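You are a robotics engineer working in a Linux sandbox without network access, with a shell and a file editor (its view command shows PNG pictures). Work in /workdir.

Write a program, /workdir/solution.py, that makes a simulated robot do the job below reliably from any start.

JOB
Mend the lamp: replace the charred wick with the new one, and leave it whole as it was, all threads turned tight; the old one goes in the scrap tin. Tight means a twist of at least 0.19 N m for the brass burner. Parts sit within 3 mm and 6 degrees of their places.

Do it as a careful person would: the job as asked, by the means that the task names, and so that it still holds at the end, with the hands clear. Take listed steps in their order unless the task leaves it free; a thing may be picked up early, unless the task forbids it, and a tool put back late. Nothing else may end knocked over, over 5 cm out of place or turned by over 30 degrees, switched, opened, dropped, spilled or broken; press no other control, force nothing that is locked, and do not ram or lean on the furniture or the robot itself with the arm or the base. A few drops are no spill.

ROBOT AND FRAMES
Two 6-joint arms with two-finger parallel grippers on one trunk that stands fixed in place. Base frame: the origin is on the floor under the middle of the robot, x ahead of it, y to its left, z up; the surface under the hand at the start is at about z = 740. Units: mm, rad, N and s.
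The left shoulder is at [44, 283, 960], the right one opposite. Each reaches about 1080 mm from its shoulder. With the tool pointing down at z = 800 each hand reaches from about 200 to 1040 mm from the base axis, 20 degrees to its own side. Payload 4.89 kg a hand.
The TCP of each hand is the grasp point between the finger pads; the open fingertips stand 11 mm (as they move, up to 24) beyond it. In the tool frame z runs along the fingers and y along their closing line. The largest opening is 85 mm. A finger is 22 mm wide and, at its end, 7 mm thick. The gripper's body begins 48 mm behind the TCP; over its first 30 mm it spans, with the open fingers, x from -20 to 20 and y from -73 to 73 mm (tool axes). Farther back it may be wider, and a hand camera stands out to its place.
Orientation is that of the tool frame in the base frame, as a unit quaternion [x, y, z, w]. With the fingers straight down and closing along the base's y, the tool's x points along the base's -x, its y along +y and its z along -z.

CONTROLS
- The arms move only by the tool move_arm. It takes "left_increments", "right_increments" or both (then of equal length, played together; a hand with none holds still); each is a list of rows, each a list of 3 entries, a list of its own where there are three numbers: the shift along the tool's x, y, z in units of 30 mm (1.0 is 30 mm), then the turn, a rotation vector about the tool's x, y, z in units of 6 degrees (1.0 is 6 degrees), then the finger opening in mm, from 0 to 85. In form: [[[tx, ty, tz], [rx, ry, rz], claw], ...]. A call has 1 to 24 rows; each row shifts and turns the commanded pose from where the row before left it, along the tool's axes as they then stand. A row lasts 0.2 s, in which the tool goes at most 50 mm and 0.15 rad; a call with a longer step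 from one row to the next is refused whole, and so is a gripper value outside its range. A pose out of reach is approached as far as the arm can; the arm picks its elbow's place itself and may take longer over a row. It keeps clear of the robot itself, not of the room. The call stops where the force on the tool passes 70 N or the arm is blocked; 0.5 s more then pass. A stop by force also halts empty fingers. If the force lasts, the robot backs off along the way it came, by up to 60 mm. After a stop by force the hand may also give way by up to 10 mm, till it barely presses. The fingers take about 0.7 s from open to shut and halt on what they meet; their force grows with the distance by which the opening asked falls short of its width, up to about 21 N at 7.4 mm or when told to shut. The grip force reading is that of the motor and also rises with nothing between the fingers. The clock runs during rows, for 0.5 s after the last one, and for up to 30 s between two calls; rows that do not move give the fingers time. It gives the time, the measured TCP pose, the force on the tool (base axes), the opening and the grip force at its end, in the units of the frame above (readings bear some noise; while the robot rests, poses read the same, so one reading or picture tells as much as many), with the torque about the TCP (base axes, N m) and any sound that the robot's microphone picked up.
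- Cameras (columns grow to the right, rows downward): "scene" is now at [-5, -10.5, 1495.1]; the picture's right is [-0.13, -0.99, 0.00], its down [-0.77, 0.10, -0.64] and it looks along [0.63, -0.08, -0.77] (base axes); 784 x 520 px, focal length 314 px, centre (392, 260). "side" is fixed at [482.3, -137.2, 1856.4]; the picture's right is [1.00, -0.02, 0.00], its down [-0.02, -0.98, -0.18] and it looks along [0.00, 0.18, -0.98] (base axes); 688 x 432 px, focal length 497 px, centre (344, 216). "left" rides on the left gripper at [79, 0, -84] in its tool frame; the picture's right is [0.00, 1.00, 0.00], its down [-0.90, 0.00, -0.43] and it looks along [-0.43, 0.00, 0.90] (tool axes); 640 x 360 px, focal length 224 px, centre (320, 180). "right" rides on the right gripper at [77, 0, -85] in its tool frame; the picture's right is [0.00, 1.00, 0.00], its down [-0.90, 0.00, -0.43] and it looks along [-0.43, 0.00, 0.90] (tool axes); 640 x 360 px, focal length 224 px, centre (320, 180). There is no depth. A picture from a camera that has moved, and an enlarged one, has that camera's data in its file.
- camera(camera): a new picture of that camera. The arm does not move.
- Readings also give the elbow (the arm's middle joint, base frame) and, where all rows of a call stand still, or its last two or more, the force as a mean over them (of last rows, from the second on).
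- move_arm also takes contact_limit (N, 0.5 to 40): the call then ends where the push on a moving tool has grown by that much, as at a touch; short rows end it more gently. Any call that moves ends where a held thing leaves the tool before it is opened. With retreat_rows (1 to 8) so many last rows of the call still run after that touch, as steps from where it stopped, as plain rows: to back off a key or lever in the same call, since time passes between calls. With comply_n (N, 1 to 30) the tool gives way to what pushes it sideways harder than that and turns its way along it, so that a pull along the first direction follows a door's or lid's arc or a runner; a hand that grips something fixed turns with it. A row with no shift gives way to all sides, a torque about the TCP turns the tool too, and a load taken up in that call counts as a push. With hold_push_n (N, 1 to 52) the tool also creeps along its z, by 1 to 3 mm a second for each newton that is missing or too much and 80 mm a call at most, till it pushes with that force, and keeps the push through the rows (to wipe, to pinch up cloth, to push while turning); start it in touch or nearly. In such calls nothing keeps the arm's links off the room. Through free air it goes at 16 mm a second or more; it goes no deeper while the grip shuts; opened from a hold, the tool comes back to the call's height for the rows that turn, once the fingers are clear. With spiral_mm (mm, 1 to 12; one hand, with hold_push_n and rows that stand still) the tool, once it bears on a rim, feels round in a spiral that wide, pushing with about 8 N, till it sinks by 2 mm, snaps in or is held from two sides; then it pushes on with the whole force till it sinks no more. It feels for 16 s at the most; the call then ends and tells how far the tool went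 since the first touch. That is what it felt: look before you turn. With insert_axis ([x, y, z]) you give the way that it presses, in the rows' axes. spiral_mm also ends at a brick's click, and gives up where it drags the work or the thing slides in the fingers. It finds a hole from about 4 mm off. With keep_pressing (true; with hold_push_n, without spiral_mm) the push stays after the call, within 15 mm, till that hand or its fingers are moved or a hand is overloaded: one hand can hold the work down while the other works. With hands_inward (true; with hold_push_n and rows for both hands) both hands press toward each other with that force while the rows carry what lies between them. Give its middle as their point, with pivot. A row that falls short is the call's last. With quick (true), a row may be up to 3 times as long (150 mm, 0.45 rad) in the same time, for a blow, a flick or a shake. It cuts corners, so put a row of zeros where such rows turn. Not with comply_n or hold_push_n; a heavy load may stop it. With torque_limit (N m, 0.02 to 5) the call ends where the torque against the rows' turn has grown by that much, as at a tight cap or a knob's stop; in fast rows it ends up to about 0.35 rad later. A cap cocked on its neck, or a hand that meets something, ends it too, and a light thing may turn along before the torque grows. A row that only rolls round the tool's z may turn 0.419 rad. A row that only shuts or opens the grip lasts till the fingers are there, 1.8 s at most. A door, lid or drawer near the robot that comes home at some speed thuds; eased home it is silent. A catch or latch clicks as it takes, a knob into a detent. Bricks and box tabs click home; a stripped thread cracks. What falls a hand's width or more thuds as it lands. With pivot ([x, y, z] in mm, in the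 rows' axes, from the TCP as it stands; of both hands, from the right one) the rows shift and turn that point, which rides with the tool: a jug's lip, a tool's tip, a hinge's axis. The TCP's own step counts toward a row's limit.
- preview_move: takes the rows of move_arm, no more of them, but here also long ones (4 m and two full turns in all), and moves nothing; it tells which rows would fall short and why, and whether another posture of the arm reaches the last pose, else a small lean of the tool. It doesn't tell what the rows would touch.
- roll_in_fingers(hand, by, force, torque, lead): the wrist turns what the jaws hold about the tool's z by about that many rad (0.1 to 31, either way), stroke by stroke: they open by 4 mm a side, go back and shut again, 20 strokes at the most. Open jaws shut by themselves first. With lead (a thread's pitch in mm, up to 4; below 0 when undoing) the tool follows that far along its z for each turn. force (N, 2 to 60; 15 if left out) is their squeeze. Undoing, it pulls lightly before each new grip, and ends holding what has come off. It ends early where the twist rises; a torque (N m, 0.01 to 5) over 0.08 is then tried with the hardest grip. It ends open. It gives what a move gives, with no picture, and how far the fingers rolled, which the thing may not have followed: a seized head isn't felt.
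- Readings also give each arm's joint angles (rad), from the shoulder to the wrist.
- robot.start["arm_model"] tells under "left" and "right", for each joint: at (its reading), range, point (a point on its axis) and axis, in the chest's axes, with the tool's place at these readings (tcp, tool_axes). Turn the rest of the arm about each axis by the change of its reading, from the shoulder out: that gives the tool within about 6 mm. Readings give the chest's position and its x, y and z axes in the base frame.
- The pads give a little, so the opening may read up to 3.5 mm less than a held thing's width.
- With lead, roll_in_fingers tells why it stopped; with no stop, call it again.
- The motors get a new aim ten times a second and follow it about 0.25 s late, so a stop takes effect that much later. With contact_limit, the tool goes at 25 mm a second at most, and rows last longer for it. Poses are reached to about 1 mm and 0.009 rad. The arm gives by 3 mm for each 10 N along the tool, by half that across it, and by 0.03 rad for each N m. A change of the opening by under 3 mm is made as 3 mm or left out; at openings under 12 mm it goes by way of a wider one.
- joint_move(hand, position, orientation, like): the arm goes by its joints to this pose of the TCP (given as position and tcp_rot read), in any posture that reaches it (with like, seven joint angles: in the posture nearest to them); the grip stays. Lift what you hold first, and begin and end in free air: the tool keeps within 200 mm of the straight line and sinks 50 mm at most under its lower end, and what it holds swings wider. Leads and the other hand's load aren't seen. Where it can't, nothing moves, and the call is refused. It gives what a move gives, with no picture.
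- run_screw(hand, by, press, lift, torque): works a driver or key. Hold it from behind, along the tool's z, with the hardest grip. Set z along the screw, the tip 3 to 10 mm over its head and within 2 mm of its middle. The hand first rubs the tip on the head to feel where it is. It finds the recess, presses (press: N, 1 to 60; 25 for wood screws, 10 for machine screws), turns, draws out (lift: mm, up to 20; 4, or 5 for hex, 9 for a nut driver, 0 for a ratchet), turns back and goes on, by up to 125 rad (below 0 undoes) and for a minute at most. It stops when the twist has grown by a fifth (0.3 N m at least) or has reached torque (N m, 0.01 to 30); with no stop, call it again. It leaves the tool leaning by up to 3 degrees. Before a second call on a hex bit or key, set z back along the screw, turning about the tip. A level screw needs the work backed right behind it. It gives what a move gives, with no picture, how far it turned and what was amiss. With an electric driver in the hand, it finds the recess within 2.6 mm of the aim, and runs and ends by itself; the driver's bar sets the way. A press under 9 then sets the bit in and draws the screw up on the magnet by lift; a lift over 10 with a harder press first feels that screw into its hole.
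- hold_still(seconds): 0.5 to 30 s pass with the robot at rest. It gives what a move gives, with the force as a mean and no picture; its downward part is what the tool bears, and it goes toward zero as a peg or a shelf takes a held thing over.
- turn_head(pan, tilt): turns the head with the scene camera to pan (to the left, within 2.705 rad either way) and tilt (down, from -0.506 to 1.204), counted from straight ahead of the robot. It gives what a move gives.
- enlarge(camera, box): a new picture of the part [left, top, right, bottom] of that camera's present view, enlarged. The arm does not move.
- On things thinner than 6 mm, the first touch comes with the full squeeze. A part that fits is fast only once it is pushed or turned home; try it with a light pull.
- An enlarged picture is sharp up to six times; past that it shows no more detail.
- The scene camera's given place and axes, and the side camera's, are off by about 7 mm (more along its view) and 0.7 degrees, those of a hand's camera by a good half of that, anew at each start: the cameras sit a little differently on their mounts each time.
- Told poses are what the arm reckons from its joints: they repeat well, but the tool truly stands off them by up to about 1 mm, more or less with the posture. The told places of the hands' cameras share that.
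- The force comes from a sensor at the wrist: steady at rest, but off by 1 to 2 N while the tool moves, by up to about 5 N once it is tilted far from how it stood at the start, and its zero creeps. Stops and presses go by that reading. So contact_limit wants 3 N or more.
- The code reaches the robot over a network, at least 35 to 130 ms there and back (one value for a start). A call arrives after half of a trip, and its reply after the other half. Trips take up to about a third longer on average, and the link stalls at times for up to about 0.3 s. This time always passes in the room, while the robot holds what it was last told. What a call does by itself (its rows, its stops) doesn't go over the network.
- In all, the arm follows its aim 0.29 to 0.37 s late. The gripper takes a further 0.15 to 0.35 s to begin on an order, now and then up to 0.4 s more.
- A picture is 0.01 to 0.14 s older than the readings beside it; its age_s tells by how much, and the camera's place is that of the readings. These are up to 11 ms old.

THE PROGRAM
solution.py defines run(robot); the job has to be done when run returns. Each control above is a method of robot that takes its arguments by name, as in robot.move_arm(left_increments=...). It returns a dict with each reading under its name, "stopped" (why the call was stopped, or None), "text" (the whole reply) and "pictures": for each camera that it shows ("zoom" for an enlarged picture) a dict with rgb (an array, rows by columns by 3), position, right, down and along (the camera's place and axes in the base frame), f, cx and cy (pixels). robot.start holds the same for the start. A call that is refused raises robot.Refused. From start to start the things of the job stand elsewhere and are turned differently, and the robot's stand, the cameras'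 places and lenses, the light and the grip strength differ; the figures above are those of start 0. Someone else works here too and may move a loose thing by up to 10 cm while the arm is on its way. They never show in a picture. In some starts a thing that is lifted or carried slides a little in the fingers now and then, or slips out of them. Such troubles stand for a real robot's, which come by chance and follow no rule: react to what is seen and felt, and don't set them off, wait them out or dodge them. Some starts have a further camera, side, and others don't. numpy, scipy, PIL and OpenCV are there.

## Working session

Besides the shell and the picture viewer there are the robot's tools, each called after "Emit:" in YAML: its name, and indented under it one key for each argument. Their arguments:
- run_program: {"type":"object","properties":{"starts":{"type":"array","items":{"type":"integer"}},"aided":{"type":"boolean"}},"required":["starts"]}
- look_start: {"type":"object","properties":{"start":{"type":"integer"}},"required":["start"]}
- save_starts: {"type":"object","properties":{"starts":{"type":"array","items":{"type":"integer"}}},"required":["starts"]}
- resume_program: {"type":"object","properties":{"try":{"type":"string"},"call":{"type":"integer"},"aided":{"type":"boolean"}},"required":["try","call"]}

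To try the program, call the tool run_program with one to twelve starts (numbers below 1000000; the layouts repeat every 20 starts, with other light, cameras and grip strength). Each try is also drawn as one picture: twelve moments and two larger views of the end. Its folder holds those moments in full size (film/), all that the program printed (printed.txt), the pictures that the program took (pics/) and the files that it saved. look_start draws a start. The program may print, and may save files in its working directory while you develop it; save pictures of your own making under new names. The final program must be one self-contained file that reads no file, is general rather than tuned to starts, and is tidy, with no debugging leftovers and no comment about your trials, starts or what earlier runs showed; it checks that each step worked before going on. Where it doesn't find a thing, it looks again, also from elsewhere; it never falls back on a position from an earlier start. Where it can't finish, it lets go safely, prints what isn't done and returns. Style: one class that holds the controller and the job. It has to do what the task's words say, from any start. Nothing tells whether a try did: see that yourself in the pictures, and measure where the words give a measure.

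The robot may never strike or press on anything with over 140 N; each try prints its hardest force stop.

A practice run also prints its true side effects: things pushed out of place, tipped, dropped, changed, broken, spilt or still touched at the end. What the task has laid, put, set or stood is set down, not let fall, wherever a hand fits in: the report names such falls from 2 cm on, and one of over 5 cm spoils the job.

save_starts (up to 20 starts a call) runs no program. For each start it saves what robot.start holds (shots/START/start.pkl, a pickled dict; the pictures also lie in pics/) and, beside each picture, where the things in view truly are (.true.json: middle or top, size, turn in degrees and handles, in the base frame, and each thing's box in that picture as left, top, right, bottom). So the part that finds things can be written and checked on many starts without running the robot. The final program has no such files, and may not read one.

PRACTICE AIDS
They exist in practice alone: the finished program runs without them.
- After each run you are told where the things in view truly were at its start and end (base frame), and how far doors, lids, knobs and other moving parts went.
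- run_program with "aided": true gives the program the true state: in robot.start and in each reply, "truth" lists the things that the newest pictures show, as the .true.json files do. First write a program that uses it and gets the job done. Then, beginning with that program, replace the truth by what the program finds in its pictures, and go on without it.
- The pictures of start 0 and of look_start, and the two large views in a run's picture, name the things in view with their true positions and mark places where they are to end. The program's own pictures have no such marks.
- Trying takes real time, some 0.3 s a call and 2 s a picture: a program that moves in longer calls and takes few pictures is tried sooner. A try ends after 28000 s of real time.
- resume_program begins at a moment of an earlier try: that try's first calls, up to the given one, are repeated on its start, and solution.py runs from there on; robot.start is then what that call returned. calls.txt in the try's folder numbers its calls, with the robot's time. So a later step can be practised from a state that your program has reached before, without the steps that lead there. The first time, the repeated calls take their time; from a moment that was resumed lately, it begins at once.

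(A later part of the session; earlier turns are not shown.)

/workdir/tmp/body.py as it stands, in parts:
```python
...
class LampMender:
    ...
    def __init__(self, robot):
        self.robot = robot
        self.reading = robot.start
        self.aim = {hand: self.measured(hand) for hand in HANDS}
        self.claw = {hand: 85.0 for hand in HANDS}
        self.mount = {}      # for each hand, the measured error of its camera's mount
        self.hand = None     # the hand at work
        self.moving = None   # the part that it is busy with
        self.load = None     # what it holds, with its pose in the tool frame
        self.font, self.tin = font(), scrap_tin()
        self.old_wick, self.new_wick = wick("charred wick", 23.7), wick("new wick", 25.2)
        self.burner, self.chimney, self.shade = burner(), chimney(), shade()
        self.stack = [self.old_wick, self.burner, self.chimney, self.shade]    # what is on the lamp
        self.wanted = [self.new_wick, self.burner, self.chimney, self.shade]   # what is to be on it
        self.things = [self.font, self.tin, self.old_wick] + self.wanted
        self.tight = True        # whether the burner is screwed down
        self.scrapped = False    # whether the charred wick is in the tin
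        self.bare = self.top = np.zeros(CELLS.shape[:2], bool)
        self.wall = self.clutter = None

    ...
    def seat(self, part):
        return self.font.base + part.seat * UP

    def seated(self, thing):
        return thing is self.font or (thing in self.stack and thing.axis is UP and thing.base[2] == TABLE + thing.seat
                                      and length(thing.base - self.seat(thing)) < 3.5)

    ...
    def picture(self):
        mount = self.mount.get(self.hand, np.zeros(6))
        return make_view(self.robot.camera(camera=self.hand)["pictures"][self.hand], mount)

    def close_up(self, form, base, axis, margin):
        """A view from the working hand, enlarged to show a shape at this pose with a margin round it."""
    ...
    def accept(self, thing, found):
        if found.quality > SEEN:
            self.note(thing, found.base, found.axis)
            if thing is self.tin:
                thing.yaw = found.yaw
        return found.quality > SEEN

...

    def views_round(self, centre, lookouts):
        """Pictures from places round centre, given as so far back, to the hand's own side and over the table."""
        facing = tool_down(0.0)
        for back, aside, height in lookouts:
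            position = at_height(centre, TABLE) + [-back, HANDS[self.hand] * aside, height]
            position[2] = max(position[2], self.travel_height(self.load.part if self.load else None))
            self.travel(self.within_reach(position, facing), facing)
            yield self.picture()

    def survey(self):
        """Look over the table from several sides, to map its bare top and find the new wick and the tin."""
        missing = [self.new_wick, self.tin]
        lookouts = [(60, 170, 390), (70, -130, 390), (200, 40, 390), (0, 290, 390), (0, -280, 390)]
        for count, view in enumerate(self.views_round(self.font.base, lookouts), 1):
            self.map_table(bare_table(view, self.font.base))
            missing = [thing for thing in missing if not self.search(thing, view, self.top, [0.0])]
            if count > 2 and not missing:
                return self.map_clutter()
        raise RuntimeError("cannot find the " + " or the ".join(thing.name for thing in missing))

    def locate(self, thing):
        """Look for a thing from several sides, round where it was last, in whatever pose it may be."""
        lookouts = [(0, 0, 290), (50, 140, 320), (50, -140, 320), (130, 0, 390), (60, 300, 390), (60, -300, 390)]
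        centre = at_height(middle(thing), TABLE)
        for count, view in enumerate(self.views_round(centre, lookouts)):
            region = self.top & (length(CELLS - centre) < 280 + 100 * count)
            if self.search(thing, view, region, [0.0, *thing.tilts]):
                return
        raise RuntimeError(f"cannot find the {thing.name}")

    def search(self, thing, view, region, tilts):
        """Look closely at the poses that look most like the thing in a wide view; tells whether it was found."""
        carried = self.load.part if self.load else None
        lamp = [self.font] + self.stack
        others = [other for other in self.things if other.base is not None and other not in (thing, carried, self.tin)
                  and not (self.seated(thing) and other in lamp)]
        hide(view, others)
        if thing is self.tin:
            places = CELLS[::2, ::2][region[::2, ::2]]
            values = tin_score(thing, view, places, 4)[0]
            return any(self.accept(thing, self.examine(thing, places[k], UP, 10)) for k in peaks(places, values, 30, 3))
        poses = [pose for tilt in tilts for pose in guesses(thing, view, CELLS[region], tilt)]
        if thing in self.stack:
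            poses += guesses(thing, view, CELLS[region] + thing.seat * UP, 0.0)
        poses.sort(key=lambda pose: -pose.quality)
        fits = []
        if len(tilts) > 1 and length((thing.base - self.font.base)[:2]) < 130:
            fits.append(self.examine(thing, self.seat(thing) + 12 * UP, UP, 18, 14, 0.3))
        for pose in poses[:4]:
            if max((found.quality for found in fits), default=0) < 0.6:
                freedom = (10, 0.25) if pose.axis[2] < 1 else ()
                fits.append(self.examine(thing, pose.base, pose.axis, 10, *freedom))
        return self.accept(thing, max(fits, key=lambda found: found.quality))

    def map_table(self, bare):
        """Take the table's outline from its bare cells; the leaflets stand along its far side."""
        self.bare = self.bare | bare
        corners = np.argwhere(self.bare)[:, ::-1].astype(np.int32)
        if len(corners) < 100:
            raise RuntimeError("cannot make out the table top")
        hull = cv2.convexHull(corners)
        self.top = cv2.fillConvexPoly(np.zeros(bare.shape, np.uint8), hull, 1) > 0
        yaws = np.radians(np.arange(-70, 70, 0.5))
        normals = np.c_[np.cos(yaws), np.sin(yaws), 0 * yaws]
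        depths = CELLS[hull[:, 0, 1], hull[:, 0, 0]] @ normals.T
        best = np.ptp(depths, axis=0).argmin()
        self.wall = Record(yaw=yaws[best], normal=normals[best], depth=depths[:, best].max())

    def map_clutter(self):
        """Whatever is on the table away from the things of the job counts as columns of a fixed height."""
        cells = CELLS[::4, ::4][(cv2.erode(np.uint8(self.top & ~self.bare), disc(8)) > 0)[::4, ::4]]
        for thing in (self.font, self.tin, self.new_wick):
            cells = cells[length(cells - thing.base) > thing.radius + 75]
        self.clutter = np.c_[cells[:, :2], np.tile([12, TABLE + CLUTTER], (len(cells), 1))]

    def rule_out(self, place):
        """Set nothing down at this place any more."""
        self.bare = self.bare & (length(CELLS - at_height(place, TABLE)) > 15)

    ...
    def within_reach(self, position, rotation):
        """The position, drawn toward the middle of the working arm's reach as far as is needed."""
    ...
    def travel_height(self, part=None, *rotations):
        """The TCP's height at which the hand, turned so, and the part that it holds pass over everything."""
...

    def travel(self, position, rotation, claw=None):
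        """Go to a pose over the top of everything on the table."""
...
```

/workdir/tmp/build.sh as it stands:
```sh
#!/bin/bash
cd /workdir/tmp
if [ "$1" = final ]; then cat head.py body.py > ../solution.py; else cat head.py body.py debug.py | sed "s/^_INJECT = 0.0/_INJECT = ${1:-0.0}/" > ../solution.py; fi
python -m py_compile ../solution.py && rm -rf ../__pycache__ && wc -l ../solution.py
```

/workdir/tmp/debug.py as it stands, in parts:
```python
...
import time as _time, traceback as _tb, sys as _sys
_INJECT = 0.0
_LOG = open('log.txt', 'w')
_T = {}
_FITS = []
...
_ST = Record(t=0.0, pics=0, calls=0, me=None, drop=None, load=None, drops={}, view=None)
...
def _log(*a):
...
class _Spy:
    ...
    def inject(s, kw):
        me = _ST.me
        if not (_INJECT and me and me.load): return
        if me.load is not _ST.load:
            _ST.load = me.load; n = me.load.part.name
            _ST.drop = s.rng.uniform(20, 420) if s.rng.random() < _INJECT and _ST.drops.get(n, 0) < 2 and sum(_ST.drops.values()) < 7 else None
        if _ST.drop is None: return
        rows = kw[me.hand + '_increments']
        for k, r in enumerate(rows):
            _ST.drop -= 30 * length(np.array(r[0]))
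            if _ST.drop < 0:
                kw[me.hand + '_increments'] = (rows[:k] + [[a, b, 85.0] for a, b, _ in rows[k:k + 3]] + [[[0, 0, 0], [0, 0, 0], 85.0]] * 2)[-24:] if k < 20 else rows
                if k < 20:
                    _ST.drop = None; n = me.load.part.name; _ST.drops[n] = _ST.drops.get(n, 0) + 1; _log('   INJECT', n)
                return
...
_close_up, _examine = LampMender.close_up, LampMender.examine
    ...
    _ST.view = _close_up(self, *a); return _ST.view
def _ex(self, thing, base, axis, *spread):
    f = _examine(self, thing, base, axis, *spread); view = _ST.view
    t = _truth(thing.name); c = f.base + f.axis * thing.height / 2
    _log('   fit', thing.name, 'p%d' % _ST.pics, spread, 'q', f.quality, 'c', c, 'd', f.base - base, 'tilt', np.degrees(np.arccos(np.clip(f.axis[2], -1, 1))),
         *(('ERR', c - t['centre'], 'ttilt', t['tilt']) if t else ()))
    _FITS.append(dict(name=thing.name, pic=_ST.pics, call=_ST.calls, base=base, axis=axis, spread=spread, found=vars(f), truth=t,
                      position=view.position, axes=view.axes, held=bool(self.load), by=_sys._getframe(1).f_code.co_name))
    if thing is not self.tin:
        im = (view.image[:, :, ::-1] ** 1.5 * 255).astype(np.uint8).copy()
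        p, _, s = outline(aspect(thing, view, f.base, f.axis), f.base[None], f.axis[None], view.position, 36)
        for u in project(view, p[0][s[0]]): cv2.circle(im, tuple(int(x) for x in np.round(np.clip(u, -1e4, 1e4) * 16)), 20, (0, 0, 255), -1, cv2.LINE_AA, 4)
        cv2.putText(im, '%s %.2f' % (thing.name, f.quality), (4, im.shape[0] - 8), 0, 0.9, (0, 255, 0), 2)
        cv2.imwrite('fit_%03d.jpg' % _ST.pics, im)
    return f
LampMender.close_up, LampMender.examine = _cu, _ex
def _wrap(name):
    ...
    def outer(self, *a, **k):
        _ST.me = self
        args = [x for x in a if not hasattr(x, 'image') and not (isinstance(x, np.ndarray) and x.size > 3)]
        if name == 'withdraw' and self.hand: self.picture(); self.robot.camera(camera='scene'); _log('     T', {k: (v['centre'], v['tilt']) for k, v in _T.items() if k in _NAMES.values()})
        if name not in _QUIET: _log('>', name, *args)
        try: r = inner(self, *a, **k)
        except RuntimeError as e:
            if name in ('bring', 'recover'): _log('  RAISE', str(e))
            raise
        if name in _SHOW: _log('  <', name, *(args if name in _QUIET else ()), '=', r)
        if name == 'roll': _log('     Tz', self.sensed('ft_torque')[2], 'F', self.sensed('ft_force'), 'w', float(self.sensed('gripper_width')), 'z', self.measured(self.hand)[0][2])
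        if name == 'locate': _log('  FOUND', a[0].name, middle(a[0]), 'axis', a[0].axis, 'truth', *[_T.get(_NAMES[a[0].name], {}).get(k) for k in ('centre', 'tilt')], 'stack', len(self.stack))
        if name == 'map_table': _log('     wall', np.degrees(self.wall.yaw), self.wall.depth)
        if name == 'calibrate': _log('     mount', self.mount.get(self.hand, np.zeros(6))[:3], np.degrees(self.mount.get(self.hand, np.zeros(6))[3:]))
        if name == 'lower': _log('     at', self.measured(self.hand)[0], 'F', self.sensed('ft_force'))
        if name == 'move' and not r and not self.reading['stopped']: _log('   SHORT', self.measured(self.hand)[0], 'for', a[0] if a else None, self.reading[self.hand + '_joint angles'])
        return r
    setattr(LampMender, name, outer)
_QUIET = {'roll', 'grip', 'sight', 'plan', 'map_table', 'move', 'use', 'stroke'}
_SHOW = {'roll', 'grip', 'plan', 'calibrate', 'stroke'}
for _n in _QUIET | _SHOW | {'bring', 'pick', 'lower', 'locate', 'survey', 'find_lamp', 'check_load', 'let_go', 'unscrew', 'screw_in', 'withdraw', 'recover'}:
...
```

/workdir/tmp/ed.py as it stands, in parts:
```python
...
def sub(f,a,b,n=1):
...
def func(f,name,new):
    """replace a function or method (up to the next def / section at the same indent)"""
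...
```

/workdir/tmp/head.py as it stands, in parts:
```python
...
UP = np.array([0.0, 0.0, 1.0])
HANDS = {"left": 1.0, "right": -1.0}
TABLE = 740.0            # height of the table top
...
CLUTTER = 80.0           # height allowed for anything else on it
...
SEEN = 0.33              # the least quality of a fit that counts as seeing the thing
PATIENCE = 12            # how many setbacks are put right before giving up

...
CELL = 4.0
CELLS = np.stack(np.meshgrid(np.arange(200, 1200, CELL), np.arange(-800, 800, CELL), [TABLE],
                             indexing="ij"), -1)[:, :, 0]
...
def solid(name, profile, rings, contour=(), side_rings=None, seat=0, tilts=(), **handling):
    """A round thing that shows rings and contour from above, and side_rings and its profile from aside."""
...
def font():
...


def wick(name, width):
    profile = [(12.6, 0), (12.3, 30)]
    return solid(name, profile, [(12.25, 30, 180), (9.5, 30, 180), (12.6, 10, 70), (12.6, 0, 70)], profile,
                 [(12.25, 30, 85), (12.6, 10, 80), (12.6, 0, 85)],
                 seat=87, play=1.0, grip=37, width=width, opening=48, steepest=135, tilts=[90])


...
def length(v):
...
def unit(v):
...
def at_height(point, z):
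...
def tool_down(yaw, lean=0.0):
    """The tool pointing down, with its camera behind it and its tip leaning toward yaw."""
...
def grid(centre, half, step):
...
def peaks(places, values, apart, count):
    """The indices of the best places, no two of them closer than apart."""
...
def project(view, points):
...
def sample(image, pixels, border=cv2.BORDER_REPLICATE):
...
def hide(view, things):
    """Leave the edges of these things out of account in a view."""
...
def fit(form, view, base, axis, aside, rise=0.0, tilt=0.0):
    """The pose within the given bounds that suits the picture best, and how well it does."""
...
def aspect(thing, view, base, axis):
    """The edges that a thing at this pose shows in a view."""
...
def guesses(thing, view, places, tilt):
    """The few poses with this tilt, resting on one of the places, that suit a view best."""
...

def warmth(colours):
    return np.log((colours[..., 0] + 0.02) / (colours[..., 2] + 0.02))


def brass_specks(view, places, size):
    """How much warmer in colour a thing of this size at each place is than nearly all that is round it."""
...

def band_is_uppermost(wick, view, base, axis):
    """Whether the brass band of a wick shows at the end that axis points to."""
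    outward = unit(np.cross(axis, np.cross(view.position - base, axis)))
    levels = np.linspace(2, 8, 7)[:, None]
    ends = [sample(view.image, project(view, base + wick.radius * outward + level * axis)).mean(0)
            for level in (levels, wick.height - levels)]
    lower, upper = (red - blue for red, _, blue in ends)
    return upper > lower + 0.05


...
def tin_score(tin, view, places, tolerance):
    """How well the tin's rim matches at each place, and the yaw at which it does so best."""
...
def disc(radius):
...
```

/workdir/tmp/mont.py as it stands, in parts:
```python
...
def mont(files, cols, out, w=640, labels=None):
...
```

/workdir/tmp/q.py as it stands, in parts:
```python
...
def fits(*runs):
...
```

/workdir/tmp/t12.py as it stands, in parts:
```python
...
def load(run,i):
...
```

```bash
cd /workdir/tmp; cat > e1.py <<'EOF'
from ed import *
func('head.py','band_is_uppermost','''
def judge_wick(wick, view, found):
    """Turn the fit of a wick so that the brass band is at its base; doubt it if the colours are not this wick's."""
    toward = unit(view.position - found.base)
    if abs(toward @ found.axis) > 0.975:
        return
    side = unit(np.cross(toward, found.axis))
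    angles, levels = np.linspace(-0.6, 0.6, 5)[:, None], np.linspace(2, 28, 15)[:, None, None]
    surface = wick.radius * (np.cos(angles) * np.cross(found.axis, side) + np.sin(angles) * side) + levels * found.axis
    band, waist, tip = np.median(sample(view.image, project(view, found.base + surface)).reshape(3, -1, 3), 1)
    if warmth(tip) > warmth(band):
        band, tip = tip, band
        found.base, found.axis = found.base + wick.height * found.axis, -found.axis
    if warmth(band) - warmth(tip) < 0.1 or (tip.mean() < 0.91 * waist.mean()) != wick.charred:
        found.quality -= 0.25
''')
sub('head.py','''def wick(name, width):
    profile = [(12.6, 0), (12.3, 30)]
    return solid(name, profile,''','''def wick(name, width, charred):
    profile = [(12.6, 0), (12.3, 30)]
    return solid(name, profile,''')
sub('head.py','steepest=135, tilts=[90])','steepest=135, tilts=[90], charred=charred)')
sub('head.py','''PATIENCE = 12 ''','''SURE = 0.42              # the same for a thing that was searched for
PATIENCE = 12 ''')
sub('body.py','''self.old_wick, self.new_wick = wick("charred wick", 23.7), wick("new wick", 25.2)''',
 '''self.old_wick, self.new_wick = self.wicks = wick("charred wick", 23.7, True), wick("new wick", 25.2, False)''')
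sub('body.py','self.bare = self.top = np.zeros','self.bare = self.top = self.littered = np.zeros')
func('body.py','examine','''
    def examine(self, thing, base, axis, aside, rise=0.0, tilt=0.0, unsure=False):
        """The best fit of a thing, within these bounds of a pose, to a new close-up."""
        view = self.close_up(thing.aside, base, axis, aside + 4)
        if thing is self.tin:
            places = grid(base, aside + 20, 2.5)
            values, yaws = tin_score(thing, view, places, 1.5)
            return Record(base=places[values.argmax()], axis=UP, yaw=yaws[values.argmax()], quality=values.max())
        found = fit(aspect(thing, view, base, axis), view, base, axis, aside, rise, tilt)
        if unsure and thing in self.wicks:
            judge_wick(thing, view, found)
        return found
''')
func('body.py','views_round','''
    def look_at(self, centre, back, left, height):
        """Go to look down on a place from so far back, to its left and over the table."""
        position, facing = at_height(centre, TABLE) + [-back, left, height], tool_down(0.0)
        position[2] = max(position[2], self.travel_height(self.load.part if self.load else None))
        self.travel(self.within_reach(position, facing), facing)

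    def views_round(self, centre, lookouts):
        """Pictures from places round centre, given as so far back, to the hand's own side and over the table."""
        for back, aside, height in lookouts:
            self.look_at(centre, back, HANDS[self.hand] * aside, height)
            yield self.picture()
''')
sub('body.py','''            missing = [thing for thing in missing if not self.search(thing, view, self.top, [0.0])]
''','''            finds = [(thing, self.search(thing, view, self.top, [0.0])) for thing in missing]
            missing = [thing for thing, found in finds if not self.confirm(thing, found)]
''')
sub('body.py','''            region = self.top & (length(CELLS - centre) < 280 + 100 * count)
            if self.search(thing, view, region, [0.0, *thing.tilts]):
''','''            region = self.top & (length(CELLS - centre) < 280 + 100 * count) & ~(self.littered & (count < 3))
            if self.confirm(thing, self.search(thing, view, region, [0.0, *thing.tilts])):
''')
func('body.py','search','''
    def search(self, thing, view, region, tilts):
        """The best fit among the things in a wide view that look most like this one."""
        carried = self.load.part if self.load else None
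        lamp = [self.font] + self.stack if self.seated(thing) else []
        hide(view, [other for other in self.things
                    if other.base is not None and other not in [thing, carried, self.tin] + lamp])
        best = Record(quality=0.0)
        for pose_and_bounds in self.candidates(thing, view, region, tilts):
            best = max(best, self.examine(thing, *pose_and_bounds, unsure=True), key=lambda found: found.quality)
            if best.quality > 0.6:
                break
        return best

    def candidates(self, thing, view, region, tilts):
        """Poses of a thing that are worth a close look, each with how far off it may be."""
        places = CELLS[region]
        if thing is self.tin:
            places = CELLS[::2, ::2][region[::2, ::2]]
            yield from ((places[k], UP, 10) for k in peaks(places, tin_score(thing, view, places, 4)[0], 30, 3))
            return
        if len(tilts) > 1 and length((thing.base - self.font.base)[:2]) < 130:
            yield self.seat(thing) + 12 * UP, UP, 18, 14, 0.3
        if len(tilts) > 1 and thing in self.wicks:
            # A fallen wick is too small for its outline to tell in a wide view, but its brass band shows.
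            values = brass_specks(view, places, thing.radius)
            for k in peaks(places, np.where(values > 0.1, values, -np.inf), 30, 3):
                near, spots = self.close_up(thing.aside, places[k], UP, 25), grid(places[k], 20, CELL)
                for pose in likeliest(thing, near, [(spots, tilt) for tilt in tilts])[:2]:
                    yield pose.base, pose.axis, 4, 4, 0.15
            tilts = [0.0]
        on_lamp = [(places + thing.seat * UP, 0.0)] * (thing in self.stack)
        for pose in likeliest(thing, view, [(places, tilt) for tilt in tilts] + on_lamp)[:4]:
            yield (pose.base, pose.axis, 10) + (10, 0.25) * int(pose.axis[2] < 1)

    def confirm(self, thing, found):
        """Look at a find once more from its other side, if the hand is free; tells whether it is the thing."""
        if found.quality > SEEN and not self.load:
            centre = found.base + thing.height / 2 * found.axis
            self.look_at(centre, 20, np.copysign(100, centre[1] - self.aim[self.hand][0][1]), 290)
            found = self.examine(thing, found.base, found.axis, 8, *(6, 0.15) * (found.axis[2] < 1), unsure=True)
        return found.quality > SURE and self.accept(thing, found)
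''')
func('body.py','map_clutter','''
    def map_clutter(self):
        """Whatever is on the table away from the things of the job counts as columns of a fixed height."""
        covered = cv2.erode(np.uint8(self.top & ~self.bare), disc(8)) > 0
        for thing in (self.font, self.tin, self.new_wick):
            covered &= length(CELLS - thing.base) > thing.radius + 75
        cells = CELLS[::4, ::4][covered[::4, ::4]]
        self.clutter = np.c_[cells[:, :2], np.tile([12, TABLE + CLUTTER], (len(cells), 1))]
        self.littered = cv2.dilate(np.uint8(covered), disc(20)) > 0
''')
sub('head.py','''def warmth(''','''def likeliest(thing, view, options):
    """The guesses for several pairs of places and tilt, the best first."""
    return sorted((pose for option in options for pose in guesses(thing, view, *option)), key=lambda pose: -pose.quality)


def warmth(''')
sub('body.py','*(6, 0.15) * (found.axis[2] < 1)','*(6, 0.15) * int(found.axis[2] < 1)')
EOF
python e1.py; cat q.py | head -30; python - <<'EOF'
import sys; sys.path.insert(0,'/workdir/tmp')
from q import *
import collections
G=collections.defaultdict(list)
for f in fits('017','018'):
    if f['by'] in('search','<genexpr>') and f['ok']: G[f['name']].append(f['q'])
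for k,v in G.items(): print(k,len(v),np.round(np.percentile(v,[0,10,50]),2))
EOF
```

```text
from util import *
import collections
def fits(*runs):
    out=[]
    for r in runs:
        for d in sorted(glob.glob('/workdir/runs/%s_*'%r)):
            zs=sorted(glob.glob(d+'/pics/*.png')); zs=[z for z in zs if '/000_' not in z]
            F=pk(d+'/fits.pkl')
            for f in F:
                f['dir']=d; H={'new wick':30,'charred wick':30,'burner':49,'chimney':130,'shade':105,'font':115,'tin':22}[f['name']]
                c=f['found']['base']+H/2*f['found']['axis']; f['c']=c
                f['err']=np.linalg.norm(c-f['truth']['centre']) if f['truth'] else 999
                f['tilt']=np.degrees(np.arccos(np.clip(f['found']['axis'][2],-1,1))); f['q']=f['found']['quality']
                f['ok']=f['err']<7 and (abs(f['tilt']-f['truth']['tilt'])<10 or 'wick' in f['name'])
                out.append(f)
    return out
if __name__=='__main__':
    G=collections.defaultdict(list)
    for f in fits(*sys.argv[1:]): G[f['name'],'lying' if f['tilt']>40 else 'up',f['by']=='search',f['ok']].append(f['q'])
    for k in sorted(G): print(k,len(G[k]),np.round(np.percentile(G[k],[0,10,50,90,100]),2))
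new wick 17 [0.77 0.77 0.84]
shade 18 [0.71 0.72 0.73]
chimney 19 [0.48 0.5  0.69]
tin 1 [0.82 0.82 0.82]
burner 19 [0.86 0.87 0.87]
charred wick 6 [0.19 0.19 0.5 ]
```

```bash
cd /workdir/tmp; cat > e1.py <<'EOF'
from ed import *
sub('debug.py','_INJECT = 0.0\n','_INJECT = 0.0\n_ON, _LO, _HI, _EACH = "", 20, 420, 2\n')
sub('debug.py',"_ST.drop = s.rng.uniform(20, 420) if s.rng.random() < _INJECT and _ST.drops.get(n, 0) < 2 and sum(_ST.drops.values()) < 7 else None",
"_ST.drop = s.rng.uniform(_LO, _HI) if s.rng.random() < _INJECT and (not _ON or any(w in n for w in _ON.split(','))) and _ST.drops.get(n, 0) < _EACH and sum(_ST.drops.values()) < 7 else None")
sub('debug.py','''def _ex(self, thing, base, axis, *spread):
    f = _examine(self, thing, base, axis, *spread); view = _ST.view''','''def _ex(self, thing, base, axis, *spread, **kw):
    f = _examine(self, thing, base, axis, *spread, **kw); view = _ST.view''')
sub('debug.py',"_log('   fit', thing.name, 'p%d' % _ST.pics,","_log('   fit', thing.name, _sys._getframe(1).f_code.co_name, 'p%d' % _ST.pics,")
sub('debug.py',"        cv2.imwrite('fit_%03d.jpg' % _ST.pics, im)\n","        cv2.imwrite('fit_%03d.jpg' % _ST.pics, im)\n")
sub('debug.py',"        if name not in _QUIET: _log('>', name, *args)\n","""        if name not in _QUIET: _log('>', name, *args)
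        if name == 'search' and len(a[3]) > 1: cv2.imwrite('wide_%03d.jpg' % _ST.pics, (a[1].image[:, :, ::-1] ** 2 * 255).astype(np.uint8))
        if name == 'bring':
            import pickle; pickle.dump({k: v for k, v in vars(self).items() if k not in ('robot', 'reading')}, open('state_%03d.pkl' % _ST.calls, 'wb'))
""")
sub('debug.py',"'use', 'stroke'}\n_SHOW","'use', 'stroke', 'search'}\n_SHOW")
open('build.sh','w').write('''#!/bin/bash
cd /workdir/tmp
if [ "$1" = final ]; then cat head.py body.py > ../solution.py; else cat head.py body.py debug.py | sed "s/^_INJECT = 0.0/_INJECT = ${1:-0.0}/; s/^_ON, _LO, _HI, _EACH = .*/_ON, _LO, _HI, _EACH = '${2:-}', ${3:-20}, ${4:-420}, ${5:-2}/" > ../solution.py; fi
python -m py_compile ../solution.py && rm -rf ../__pycache__ && wc -l ../solution.py
''')
EOF
python e1.py; ./build.sh 0.9 chimney,wick 170 400 1; cat brief.py; cat t11.py
```

```text
1359 ../solution.py
import sys,glob,re,pickle,numpy as np
for d in sorted(glob.glob('/workdir/runs/%s_*'%sys.argv[1]),key=lambda s:int(s.split('start')[1])):
    out=[]; last=''
    for l in open(d+'/log.txt'):
        l=l.strip(); m=re.search(r'fit (.*?) p(\d+) \[10, 12, 0.2\] q ([-\d.]+) c \[.*?\] d (\[.*?\]) tilt ([\d.]+)',l)
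        if m:
            if np.linalg.norm(eval(m[4]))>3 or float(m[3])<0.35: out.append('%s slide %s p%s q%s %s %s'%(l.split()[1],m[1],m[2],m[3],m[4],m[5]))
        elif 'INJECT' in l: last='inj'
        elif 'RAISE' in l and 'slipped' in l:
            if last!='inj': out.append(l.split()[1]+' REAL SLIP')
            last=''
        elif any(k in l for k in('MOVED','RAISE','FOUND','SHORT','Error')) or ('STOP' in l and 'touch' not in l and 'torque grew' not in l and 'left the tool' not in l):
            out.append(re.sub(r'\.\d(?=[,\]])','',re.sub(r'\s+',' ',l)).split(' ',1)[1][:140])
    print('==',d.split('/')[-1],[x for x in open(d+'/printed.txt').read().strip().split('\n') if not x.startswith('Setback')][0][:110])
    for o in out[:int(sys.argv[2]) if len(sys.argv)>2 else 8]: print('   ',o)
# offline check of the planner
from util import *
import time
src=open('head.py').read()+open('body.py').read(); exec(src)
m=LampMender(Record(start=start(0),Refused=Exception)); m.hand='right'; m.mount['right']=np.zeros(6)
for p,R in (([540,-60,900.],tool_down(0.5)),([520,127,840.],tool_down(-0.1,np.radians(55))),([342,-232,850.],tool_down(0,np.radians(55)))):
    p=np.array(p); print(m.wrist('right',p,R), m.spare_reach('right',p,R))
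m.wall=Record(yaw=0,normal=np.array([1.,0,0]),depth=785); m.clutter=np.zeros((0,4))
m.bare=m.top=(CELLS[...,0]>405)&(CELLS[...,0]<785)&(CELLS[...,1]>-480)&(CELLS[...,1]<350)
for t in [m.font]+m.stack: t.base=np.array([540,-62,740.+t.seat])
m.tin.base=np.array([676,-242,740.]); m.new_wick.base=np.array([459,134,740.])
for part in (m.chimney,m.shade,m.new_wick,m.old_wick):
    save=part.base; m.stack=[p for p in m.stack if p is not part]
    for place in ([600,100,740.],[720,60,740.],[450,-230,740.]):
        out=[]; t0=time.time()
        for h in range(0,360,45):
            part.base,part.axis=resting(part,np.array(place),part.tilts[-1],np.radians(h+5))
            leans=np.radians(np.arange(-part.steepest, part.steepest + 1, 7.5)); r='none'
            for put,goal,ls in m.routes(part,m.put_in_tin if part is m.old_wick else m.set_aside,leans):
                g=m.plan(part,goal,ls)
                if g: r='%s%d/%d%s'%(g[0][0],np.degrees(g[1]),np.degrees(g[2]),'' if goal[1] is UP else 'L'); break
            out.append(r)
        print(part.name,place[:2],out,round((time.time()-t0)/8,1))
    part.base,part.axis=save,UP
```

Emit:
run_program:
  starts: [30,32,33,34,35,26]
  aided: true

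```text
start 30: the program ran to its end; ended at 218 s after 182 calls; force stops 0; side effects: ol wick old was dropped, not set down; picture: runs/019_start30/film.png
truly, at the start (base frame, mm): oil lamp font middle [715.0, 189.0, 797.0], turned -70.0 degrees; wick middle [689.0, 61.0, 755.0], turned -179.0 degrees; glass chimney middle [715.0, 189.0, 896.0], turned -70.0 degrees; milk glass shade middle [715.0, 189.0, 890.0], turned -70.0 degrees; brass burner middle [715.0, 189.0, 842.0], turned -70.0 degrees; scrap tin top [753.0, -177.0, 744.0], turned -81.0 degrees
truly, at the end (base frame, mm): oil lamp font middle [716.0, 189.0, 797.0], turned -70.0 degrees; wick middle [689.0, 61.0, 755.0], turned -179.0 degrees; glass chimney middle [568.0, 129.0, 805.0], turned -69.0 degrees; milk glass shade middle [600.0, 328.0, 792.0], turned -71.0 degrees; brass burner middle [759.0, 368.0, 764.0], turned 90.0 degrees; charred wick middle [747.0, -137.0, 759.0], turned -76.0 degrees; scrap tin top [753.0, -177.0, 744.0], turned -81.0 degrees; scrap tin middle [753.0, -177.0, 751.0], turned -81.0 degrees; brass stem middle [595.0, -480.0, 762.0], turned -90.0 degrees; tree leaflet middle [976.0, -169.0, 873.0], turned 90.0 degrees; ruby bead middle [595.0, -547.0, 754.0], turned -90.0 degrees
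Setback: the charred wick slipped out of the fingers.
Stopped: cannot find the charred wick. Not done: the new wick is not fitted; the burner is not fitted; the chimney is not fitted; the shade is not fitted; the charred wick is not in the tin.
real 408 s, cpu 41 s, robot 218 s, pics 96, calls 182

start 32: the program ran to its end; ended at 213 s after 97 calls; force stops 0; side effects: none; picture: runs/019_start32/film.png
truly, at the start (base frame, mm): oil lamp font middle [752.0, 157.0, 797.0], turned -105.0 degrees; wick middle [670.0, 278.0, 755.0], turned 105.0 degrees; glass chimney middle [752.0, 157.0, 896.0], turned -105.0 degrees; milk glass shade middle [752.0, 157.0, 890.0], turned -105.0 degrees; brass burner middle [752.0, 157.0, 842.0], turned -105.0 degrees; scrap tin top [752.0, -188.0, 744.0], turned -66.0 degrees; scrap tin middle [752.0, -188.0, 751.0], turned -66.0 degrees; lamp leaflet middle [1024.0, 309.0, 873.0], turned -90.0 degrees
truly, at the end (base frame, mm): oil lamp font middle [752.0, 157.0, 797.0], turned -105.0 degrees; wick middle [670.0, 278.0, 755.0], turned 105.0 degrees; glass chimney middle [574.0, 288.0, 766.0], turned -15.0 degrees; milk glass shade middle [808.0, 392.0, 792.0], turned -106.0 degrees; brass burner middle [752.0, 157.0, 842.0], turned -105.0 degrees; charred wick middle [752.0, 157.0, 842.0], turned -105.0 degrees; scrap tin top [752.0, -188.0, 744.0], turned -66.0 degrees; lamp leaflet middle [1024.0, 309.0, 873.0], turned -90.0 degrees
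Setback: the chimney slipped out of the fingers.
Stopped: cannot find the chimney. Not done: the new wick is not fitted; the burner is not fitted; the chimney is not fitted; the shade is not fitted; the charred wick is not in the tin.
real 360 s, cpu 99 s, robot 213 s, pics 53, calls 97

start 33: the program ran to its end; ended at 251 s after 191 calls; force stops 0; side effects: ol wick old was dropped, not set down; picture: runs/019_start33/film.png
truly, at the start (base frame, mm): oil lamp font middle [718.0, 61.0, 797.0], turned -77.0 degrees; wick middle [779.0, -126.0, 755.0], turned -150.0 degrees; glass chimney middle [718.0, 61.0, 896.0], turned -77.0 degrees; milk glass shade middle [718.0, 61.0, 890.0], turned -77.0 degrees; brass burner middle [718.0, 61.0, 842.0], turned -77.0 degrees; scrap tin top [816.0, -299.0, 744.0], turned -77.0 degrees; scrap tin middle [816.0, -299.0, 751.0], turned -77.0 degrees
truly, at the end (base frame, mm): oil lamp font middle [718.0, 61.0, 797.0], turned -75.0 degrees; wick middle [779.0, -126.0, 755.0], turned -150.0 degrees; glass chimney middle [624.0, -88.0, 805.0], turned -77.0 degrees; milk glass shade middle [800.0, 225.0, 792.0], turned -76.0 degrees; brass burner middle [656.0, 320.0, 764.0], turned 89.0 degrees; charred wick middle [794.0, -212.0, 755.0], turned -66.0 degrees; scrap tin top [816.0, -299.0, 744.0], turned -77.0 degrees; scrap tin middle [816.0, -299.0, 751.0], turned -77.0 degrees; tree leaflet middle [1026.0, -219.0, 873.0], turned 90.0 degrees; scrolled arm middle [783.0, -557.0, 781.0], turned 0.0 degrees; brass stem middle [645.0, -530.0, 762.0], turned -90.0 degrees; scrolled arm middle [783.0, -599.0, 781.0], turned 0.0 degrees; scrolled arm middle [783.0, -641.0, 781.0], turned 0.0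 degrees
Setback: the charred wick slipped out of the fingers.
Stopped: cannot find the charred wick. Not done: the new wick is not fitted; the burner is not fitted; the chimney is not fitted; the shade is not fitted; the charred wick is not in the tin.
real 444 s, cpu 44 s, robot 250 s, pics 99, calls 191

start 34: the program ran to its end; ended at 336 s after 208 calls; force stops 0; side effects: ol wick old was dropped, not set down; picture: runs/019_start34/film.png
truly, at the start (base frame, mm): oil lamp font middle [625.0, 197.0, 797.0], turned -90.0 degrees; wick middle [718.0, 273.0, 755.0], turned 143.0 degrees; glass chimney middle [625.0, 197.0, 896.0], turned -90.0 degrees; milk glass shade middle [625.0, 197.0, 890.0], turned -90.0 degrees; brass burner middle [625.0, 197.0, 842.0], turned -90.0 degrees; scrap tin top [728.0, -105.0, 744.0], turned -118.0 degrees; scrap tin middle [728.0, -105.0, 751.0], turned -118.0 degrees
truly, at the end (base frame, mm): oil lamp font middle [624.0, 197.0, 797.0], turned -90.0 degrees; wick middle [625.0, 197.0, 842.0], turned 144.0 degrees; glass chimney middle [624.0, 197.0, 896.0], turned -90.0 degrees; milk glass shade middle [625.0, 196.0, 891.0], turned -90.0 degrees; brass burner middle [624.0, 197.0, 843.0], turned 79.0 degrees; charred wick middle [727.0, -109.0, 759.0], turned -90.0 degrees; scrap tin top [728.0, -105.0, 744.0], turned -118.0 degrees; brass stem middle [595.0, -430.0, 762.0], turned -90.0 degrees; ruby bead middle [595.0, -497.0, 754.0], turned -90.0 degrees; lamp leaflet middle [974.0, 309.0, 873.0], turned -90.0 degrees
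Setback: the charred wick slipped out of the fingers.
Setback: the chimney slipped out of the fingers.
The lamp is mended.
real 529 s, cpu 21 s, robot 336 s, pics 61, calls 208

start 35: the program ran to its end; ended at 232 s after 178 calls; force stops 0; side effects: ol wick old was dropped, not set down; picture: runs/019_start35/film.png
truly, at the start (base frame, mm): oil lamp font middle [761.0, 141.0, 797.0], turned -74.0 degrees; wick middle [642.0, 265.0, 755.0], turned -102.0 degrees; glass chimney middle [761.0, 141.0, 896.0], turned -74.0 degrees; milk glass shade middle [761.0, 141.0, 890.0], turned -74.0 degrees; brass burner middle [761.0, 141.0, 842.0], turned -74.0 degrees; scrap tin top [679.0, -197.0, 744.0], turned -116.0 degrees; scrap tin middle [679.0, -197.0, 751.0], turned -116.0 degrees; brass stem middle [595.0, -380.0, 762.0], turned -90.0 degrees; lamp leaflet middle [974.0, 359.0, 873.0], turned -90.0 degrees
truly, at the end (base frame, mm): oil lamp font middle [761.0, 141.0, 797.0], turned -73.0 degrees; wick middle [642.0, 265.0, 755.0], turned -102.0 degrees; glass chimney middle [784.0, 312.0, 805.0], turned -67.0 degrees; milk glass shade middle [657.0, 448.0, 792.0], turned -74.0 degrees; brass burner middle [632.0, 8.0, 764.0], turned 90.0 degrees; charred wick middle [729.0, 10.0, 755.0], turned -77.0 degrees; scrap tin top [679.0, -197.0, 744.0], turned -116.0 degrees; scrap tin middle [679.0, -197.0, 751.0], turned -116.0 degrees; brass stem middle [595.0, -380.0, 762.0], turned -90.0 degrees; scrolled arm middle [733.0, -407.0, 781.0], turned 0.0 degrees; scrolled arm middle [733.0, -449.0, 781.0], turned 0.0 degrees; ruby bead middle [595.0, -447.0, 754.0], turned -90.0 degrees; tree leaflet middle [976.0, -69.0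, 873.0], turned 90.0 degrees; brass hub middle [595.0, -535.0, 754.0], turned -90.0 degrees; scrolled arm middle [733.0, -491.0, 781.0], turned 0.0 degrees
Setback: the chimney slipped out of the fingers.
Setback: the charred wick slipped out of the fingers.
Stopped: cannot find the charred wick. Not done: the new wick is not fitted; the burner is not fitted; the chimney is not fitted; the shade is not fitted; the charred wick is not in the tin.
real 420 s, cpu 50 s, robot 232 s, pics 92, calls 178

start 26: the program ran to its end; ended at 462 s after 260 calls; force stops 0; side effects: ol wick old was dropped, not set down; picture: runs/019_start26/film.png
truly, at the start (base frame, mm): oil lamp font middle [576.0, 54.0, 797.0], turned -112.0 degrees; wick middle [685.0, 230.0, 755.0], turned -82.0 degrees; glass chimney middle [576.0, 54.0, 896.0], turned -112.0 degrees; milk glass shade middle [576.0, 54.0, 890.0], turned -112.0 degrees; brass burner middle [576.0, 54.0, 842.0], turned -112.0 degrees; scrap tin top [550.0, -133.0, 744.0], turned -39.0 degrees; scrap tin middle [550.0, -133.0, 751.0], turned -39.0 degrees
truly, at the end (base frame, mm): oil lamp font middle [576.0, 54.0, 797.0], turned -113.0 degrees; wick middle [576.0, 53.0, 842.0], turned -77.0 degrees; glass chimney middle [575.0, 54.0, 896.0], turned -113.0 degrees; milk glass shade middle [576.0, 54.0, 891.0], turned -113.0 degrees; brass burner middle [576.0, 54.0, 843.0], turned 55.0 degrees; charred wick middle [556.0, -167.0, 756.0], turned -155.0 degrees; scrap tin top [550.0, -133.0, 744.0], turned -39.0 degrees; scrap tin middle [550.0, -133.0, 751.0], turned -39.0 degrees; lamp leaflet middle [874.0, 159.0, 873.0], turned -90.0 degrees; brass stem middle [495.0, -580.0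, 762.0], turned -90.0 degrees; ruby bead middle [495.0, -647.0, 754.0], turned -90.0 degrees
Setback: the chimney slipped out of the fingers.
Setback: the charred wick slipped out of the fingers.
Setback: the new wick slipped out of the fingers.
The lamp is mended.
real 754 s, cpu 105 s, robot 462 s, pics 94, calls 260
```

```bash
cd /workdir; for s in 30 33 35 32; do echo == $s; grep -A400 "> locate" runs/019_start$s/log.txt | grep " fit " | sed -E 's/\.[0-9]+([],])/\1/g; s/ +/ /g' | awk '{print}' | grep -E "q 0\.[3-9]" | cut -c1-170 | head -7; done; python tmp/brief.py 019 5
```

```text
== 30
 167.0 c106 fit charred wick search p33 [10] q 0.42 c [748, -136, 755] d [0, 0, 0] tilt 0.0 ERR [1, 0, -4] ttilt 0
 167.0 c107 fit charred wick search p34 [10] q 0.42 c [748, -136, 755] d [0, 0, 0] tilt 0.0 ERR [1, 0, -4] ttilt 0
 169.5 c110 fit charred wick confirm p36 [8] q 0.4 c [749, -136, 755] d [0, 0, 0] tilt 0.0 ERR [2, 0, -4] ttilt 0
 171.1 c114 fit charred wick search p39 [4, 4, 0] q 0.41 c [748, -137, 757] d [-0, 0, 2] tilt 0.76 ERR [1, -0, -2] ttilt 0
 171.1 c115 fit charred wick search p40 [4, 4, 0] q 0.4 c [748, -137, 756] d [2, -2, 1] tilt 0.82 ERR [1, -0, -2] ttilt 0
 171.1 c116 fit charred wick search p41 [10] q 0.4 c [748, -137, 755] d [0, 0, 0] tilt 0.0 ERR [1, -0, -4] ttilt 0
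 171.1 c117 fit charred wick search p42 [10] q 0.4 c [748, -137, 755] d [0, 0, 0] tilt 0.0 ERR [1, -0, -4] ttilt 0
== 33
 188.8 c118 fit charred wick search p39 [4, 4, 0] q 0.65 c [792, -211, 753] d [0, -0, -1] tilt 1.06 ERR [-1, 0, -1] ttilt 0
 191.9 c120 fit charred wick confirm p40 [8, 6, 0] q 0.32 c [791, -211, 755] d [-1, 0, 2] tilt 0.55 ERR [-2, 0, 0] ttilt 0
 194.7 c124 fit charred wick search p43 [4, 4, 0] q 0.34 c [792, -210, 753] d [0, 0, -1] tilt 0.65 ERR [-1, 1, -1] ttilt 0
 194.7 c125 fit charred wick search p44 [4, 4, 0] q 0.34 c [792, -210, 754] d [0, 0, -0] tilt 0.65 ERR [-1, 1, -0] ttilt 0
 194.7 c126 fit charred wick search p45 [10] q 0.34 c [792, -211, 755] d [0, -1, 0] tilt 0.0 ERR [-1, 0, 0] ttilt 0
 200.6 c130 fit charred wick confirm p48 [8, 6, 0] q 0.34 c [791, -211, 755] d [-1, -0, 1] tilt 0.56 ERR [-2, 0, 0] ttilt 0
 202.2 c134 fit charred wick search p51 [4, 4, 0] q 0.34 c [791, -211, 755] d [-0, 0, 0] tilt 0.54 ERR [-2, 0, 0] ttilt 0
== 35
 81.0 c55 fit chimney search p23 [10] q 0.49 c [784, 311, 805] d [-0, -0, 0] tilt 0.0 ERR [0, -0, 0] ttilt 0
 81.0 c56 fit chimney search p24 [10, 10, 0] q 0.33 c [882, 372, 799] d [-0, -6, -9] tilt 27.3 ERR [98, 60, -5] ttilt 0
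 95.2 c60 fit chimney confirm p27 [8] q 0.56 c [784, 311, 805] d [-0, 0, 0] tilt 0.0 ERR [0, -0, 0] ttilt 0
 95.2 c61 fit burner sight p28 [15] q 0.89 c [761, 141, 842] d [0, -0, 0] tilt 0.0 ERR [0, 0, 0] ttilt 0
 97.3 c63 fit burner sight p29 [15] q 0.85 c [761, 141, 842] d [-0, 0, 0] tilt 0.0 ERR [0, 0, 0] ttilt 0
 101.0 c65 fit burner sight p30 [8] q 0.68 c [761, 141, 842] d [0, -0, 0] tilt 0.0 ERR [0, 0, 0] ttilt 0
 103.3 c67 fit burner sight p31 [8] q 0.67 c [761, 141, 842] d [-0, -0, 0] tilt 0.0 ERR [0, -0, 0] ttilt 0
== 32
 82.8 c54 fit chimney search p23 [10, 10, 0] q 0.38 c [921, 462, 808] d [-20, 6, -2] tilt 23.81 ERR [347, 174, 42] ttilt 98
 82.8 c56 fit chimney search p25 [10] q 0.31 c [886, 457, 805] d [-4, 0, 0] tilt 0.0 ERR [312, 169, 39] ttilt 98
 82.8 c57 fit chimney search p26 [10, 10, 0] q 0.38 c [574, 286, 761] d [1, -2, -7] tilt 96.86 ERR [0, -1, -4] ttilt 98
 94.0 c59 fit chimney confirm p27 [8, 6, 0] q 0.37 c [574, 288, 762] d [-0, 1, 2] tilt 98.67 ERR [0, 0, -3] ttilt 98
 97.4 c63 fit chimney search p30 [10, 10, 0] q 0.35 c [575, 280, 756] d [2, -9, -13] tilt 96.07 ERR [1, -7, -9] ttilt 98
 112.1 c67 fit chimney confirm p33 [8, 6, 0] q 0.34 c [574, 287, 763] d [-1, 6, 11] tilt 99.89 ERR [0, -0, -2] ttilt 98
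 114.5 c70 fit chimney search p35 [10, 10, 0] q 0.62 c [920, 198, 811] d [21, 2, 11] tilt 40.75 ERR [346, -90, 45] ttilt 98
== 019_start26 The lamp is mended.
    c88 FOUND chimney [719, 112, 805] axis [0, 0, 1] truth [720, 113, 805] 0 stack 2
    c142 FOUND charred wick [556, -167, 753] axis [0.42, -0.91, -0] truth [556, -167, 756] 90 stack 0
    c159 FOUND new wick [658, 196, 755] axis [0, 0, 1] truth [659, 196, 755] 0 stack 0
== 019_start30 Stopped: cannot find the charred wick. Not done: the new wick is not fitted; the burner is not fitted; the chi
    c178 RAISE cannot find the charred wick
== 019_start32 Stopped: cannot find the chimney. Not done: the new wick is not fitted; the burner is not fitted; the chimney 
    c93 RAISE cannot find the chimney
== 019_start33 Stopped: cannot find the charred wick. Not done: the new wick is not fitted; the burner is not fitted; the chi
    c187 RAISE cannot find the charred wick
== 019_start34 The lamp is mended.
    c108 FOUND charred wick [728, -108, 755] axis [0, 0, 1] truth [727, -109, 759] 0 stack 0
    c185 FOUND chimney [625, 196, 896] axis [0, 0, 1] truth [624, 197, 896] 0 stack 3
== 019_start35 Stopped: cannot find the charred wick. Not done: the new wick is not fitted; the burner is not fitted; the chi
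    c60 FOUND chimney [784, 311, 805] axis [0, 0, 1] truth [784, 312, 805] 0 stack 2
    c174 RAISE cannot find the charred wick
```

```bash
cd /workdir/tmp; cat > show.py <<'EOF'
import sys,cv2
from mont import mont
ims=[]
for a in sys.argv[3:]:
    d,ps=a.split(':')
    for p in ps.split(','):
        f='/workdir/runs/%s/%s_%03d.jpg'%(d.replace('_','_start'),'wide' if p[0]=='w' else 'fit',int(p.lstrip('w'))); im=cv2.imread(f)
        if im is None: print('no',f)
        else: ims.append(im)
mont(ims,int(sys.argv[1]),'m.png',int(sys.argv[2]))
EOF
python show.py 3 500 019_30:33,36 019_33:39,40 019_32:26,27,30,33,35
```

```text
(no output)
```

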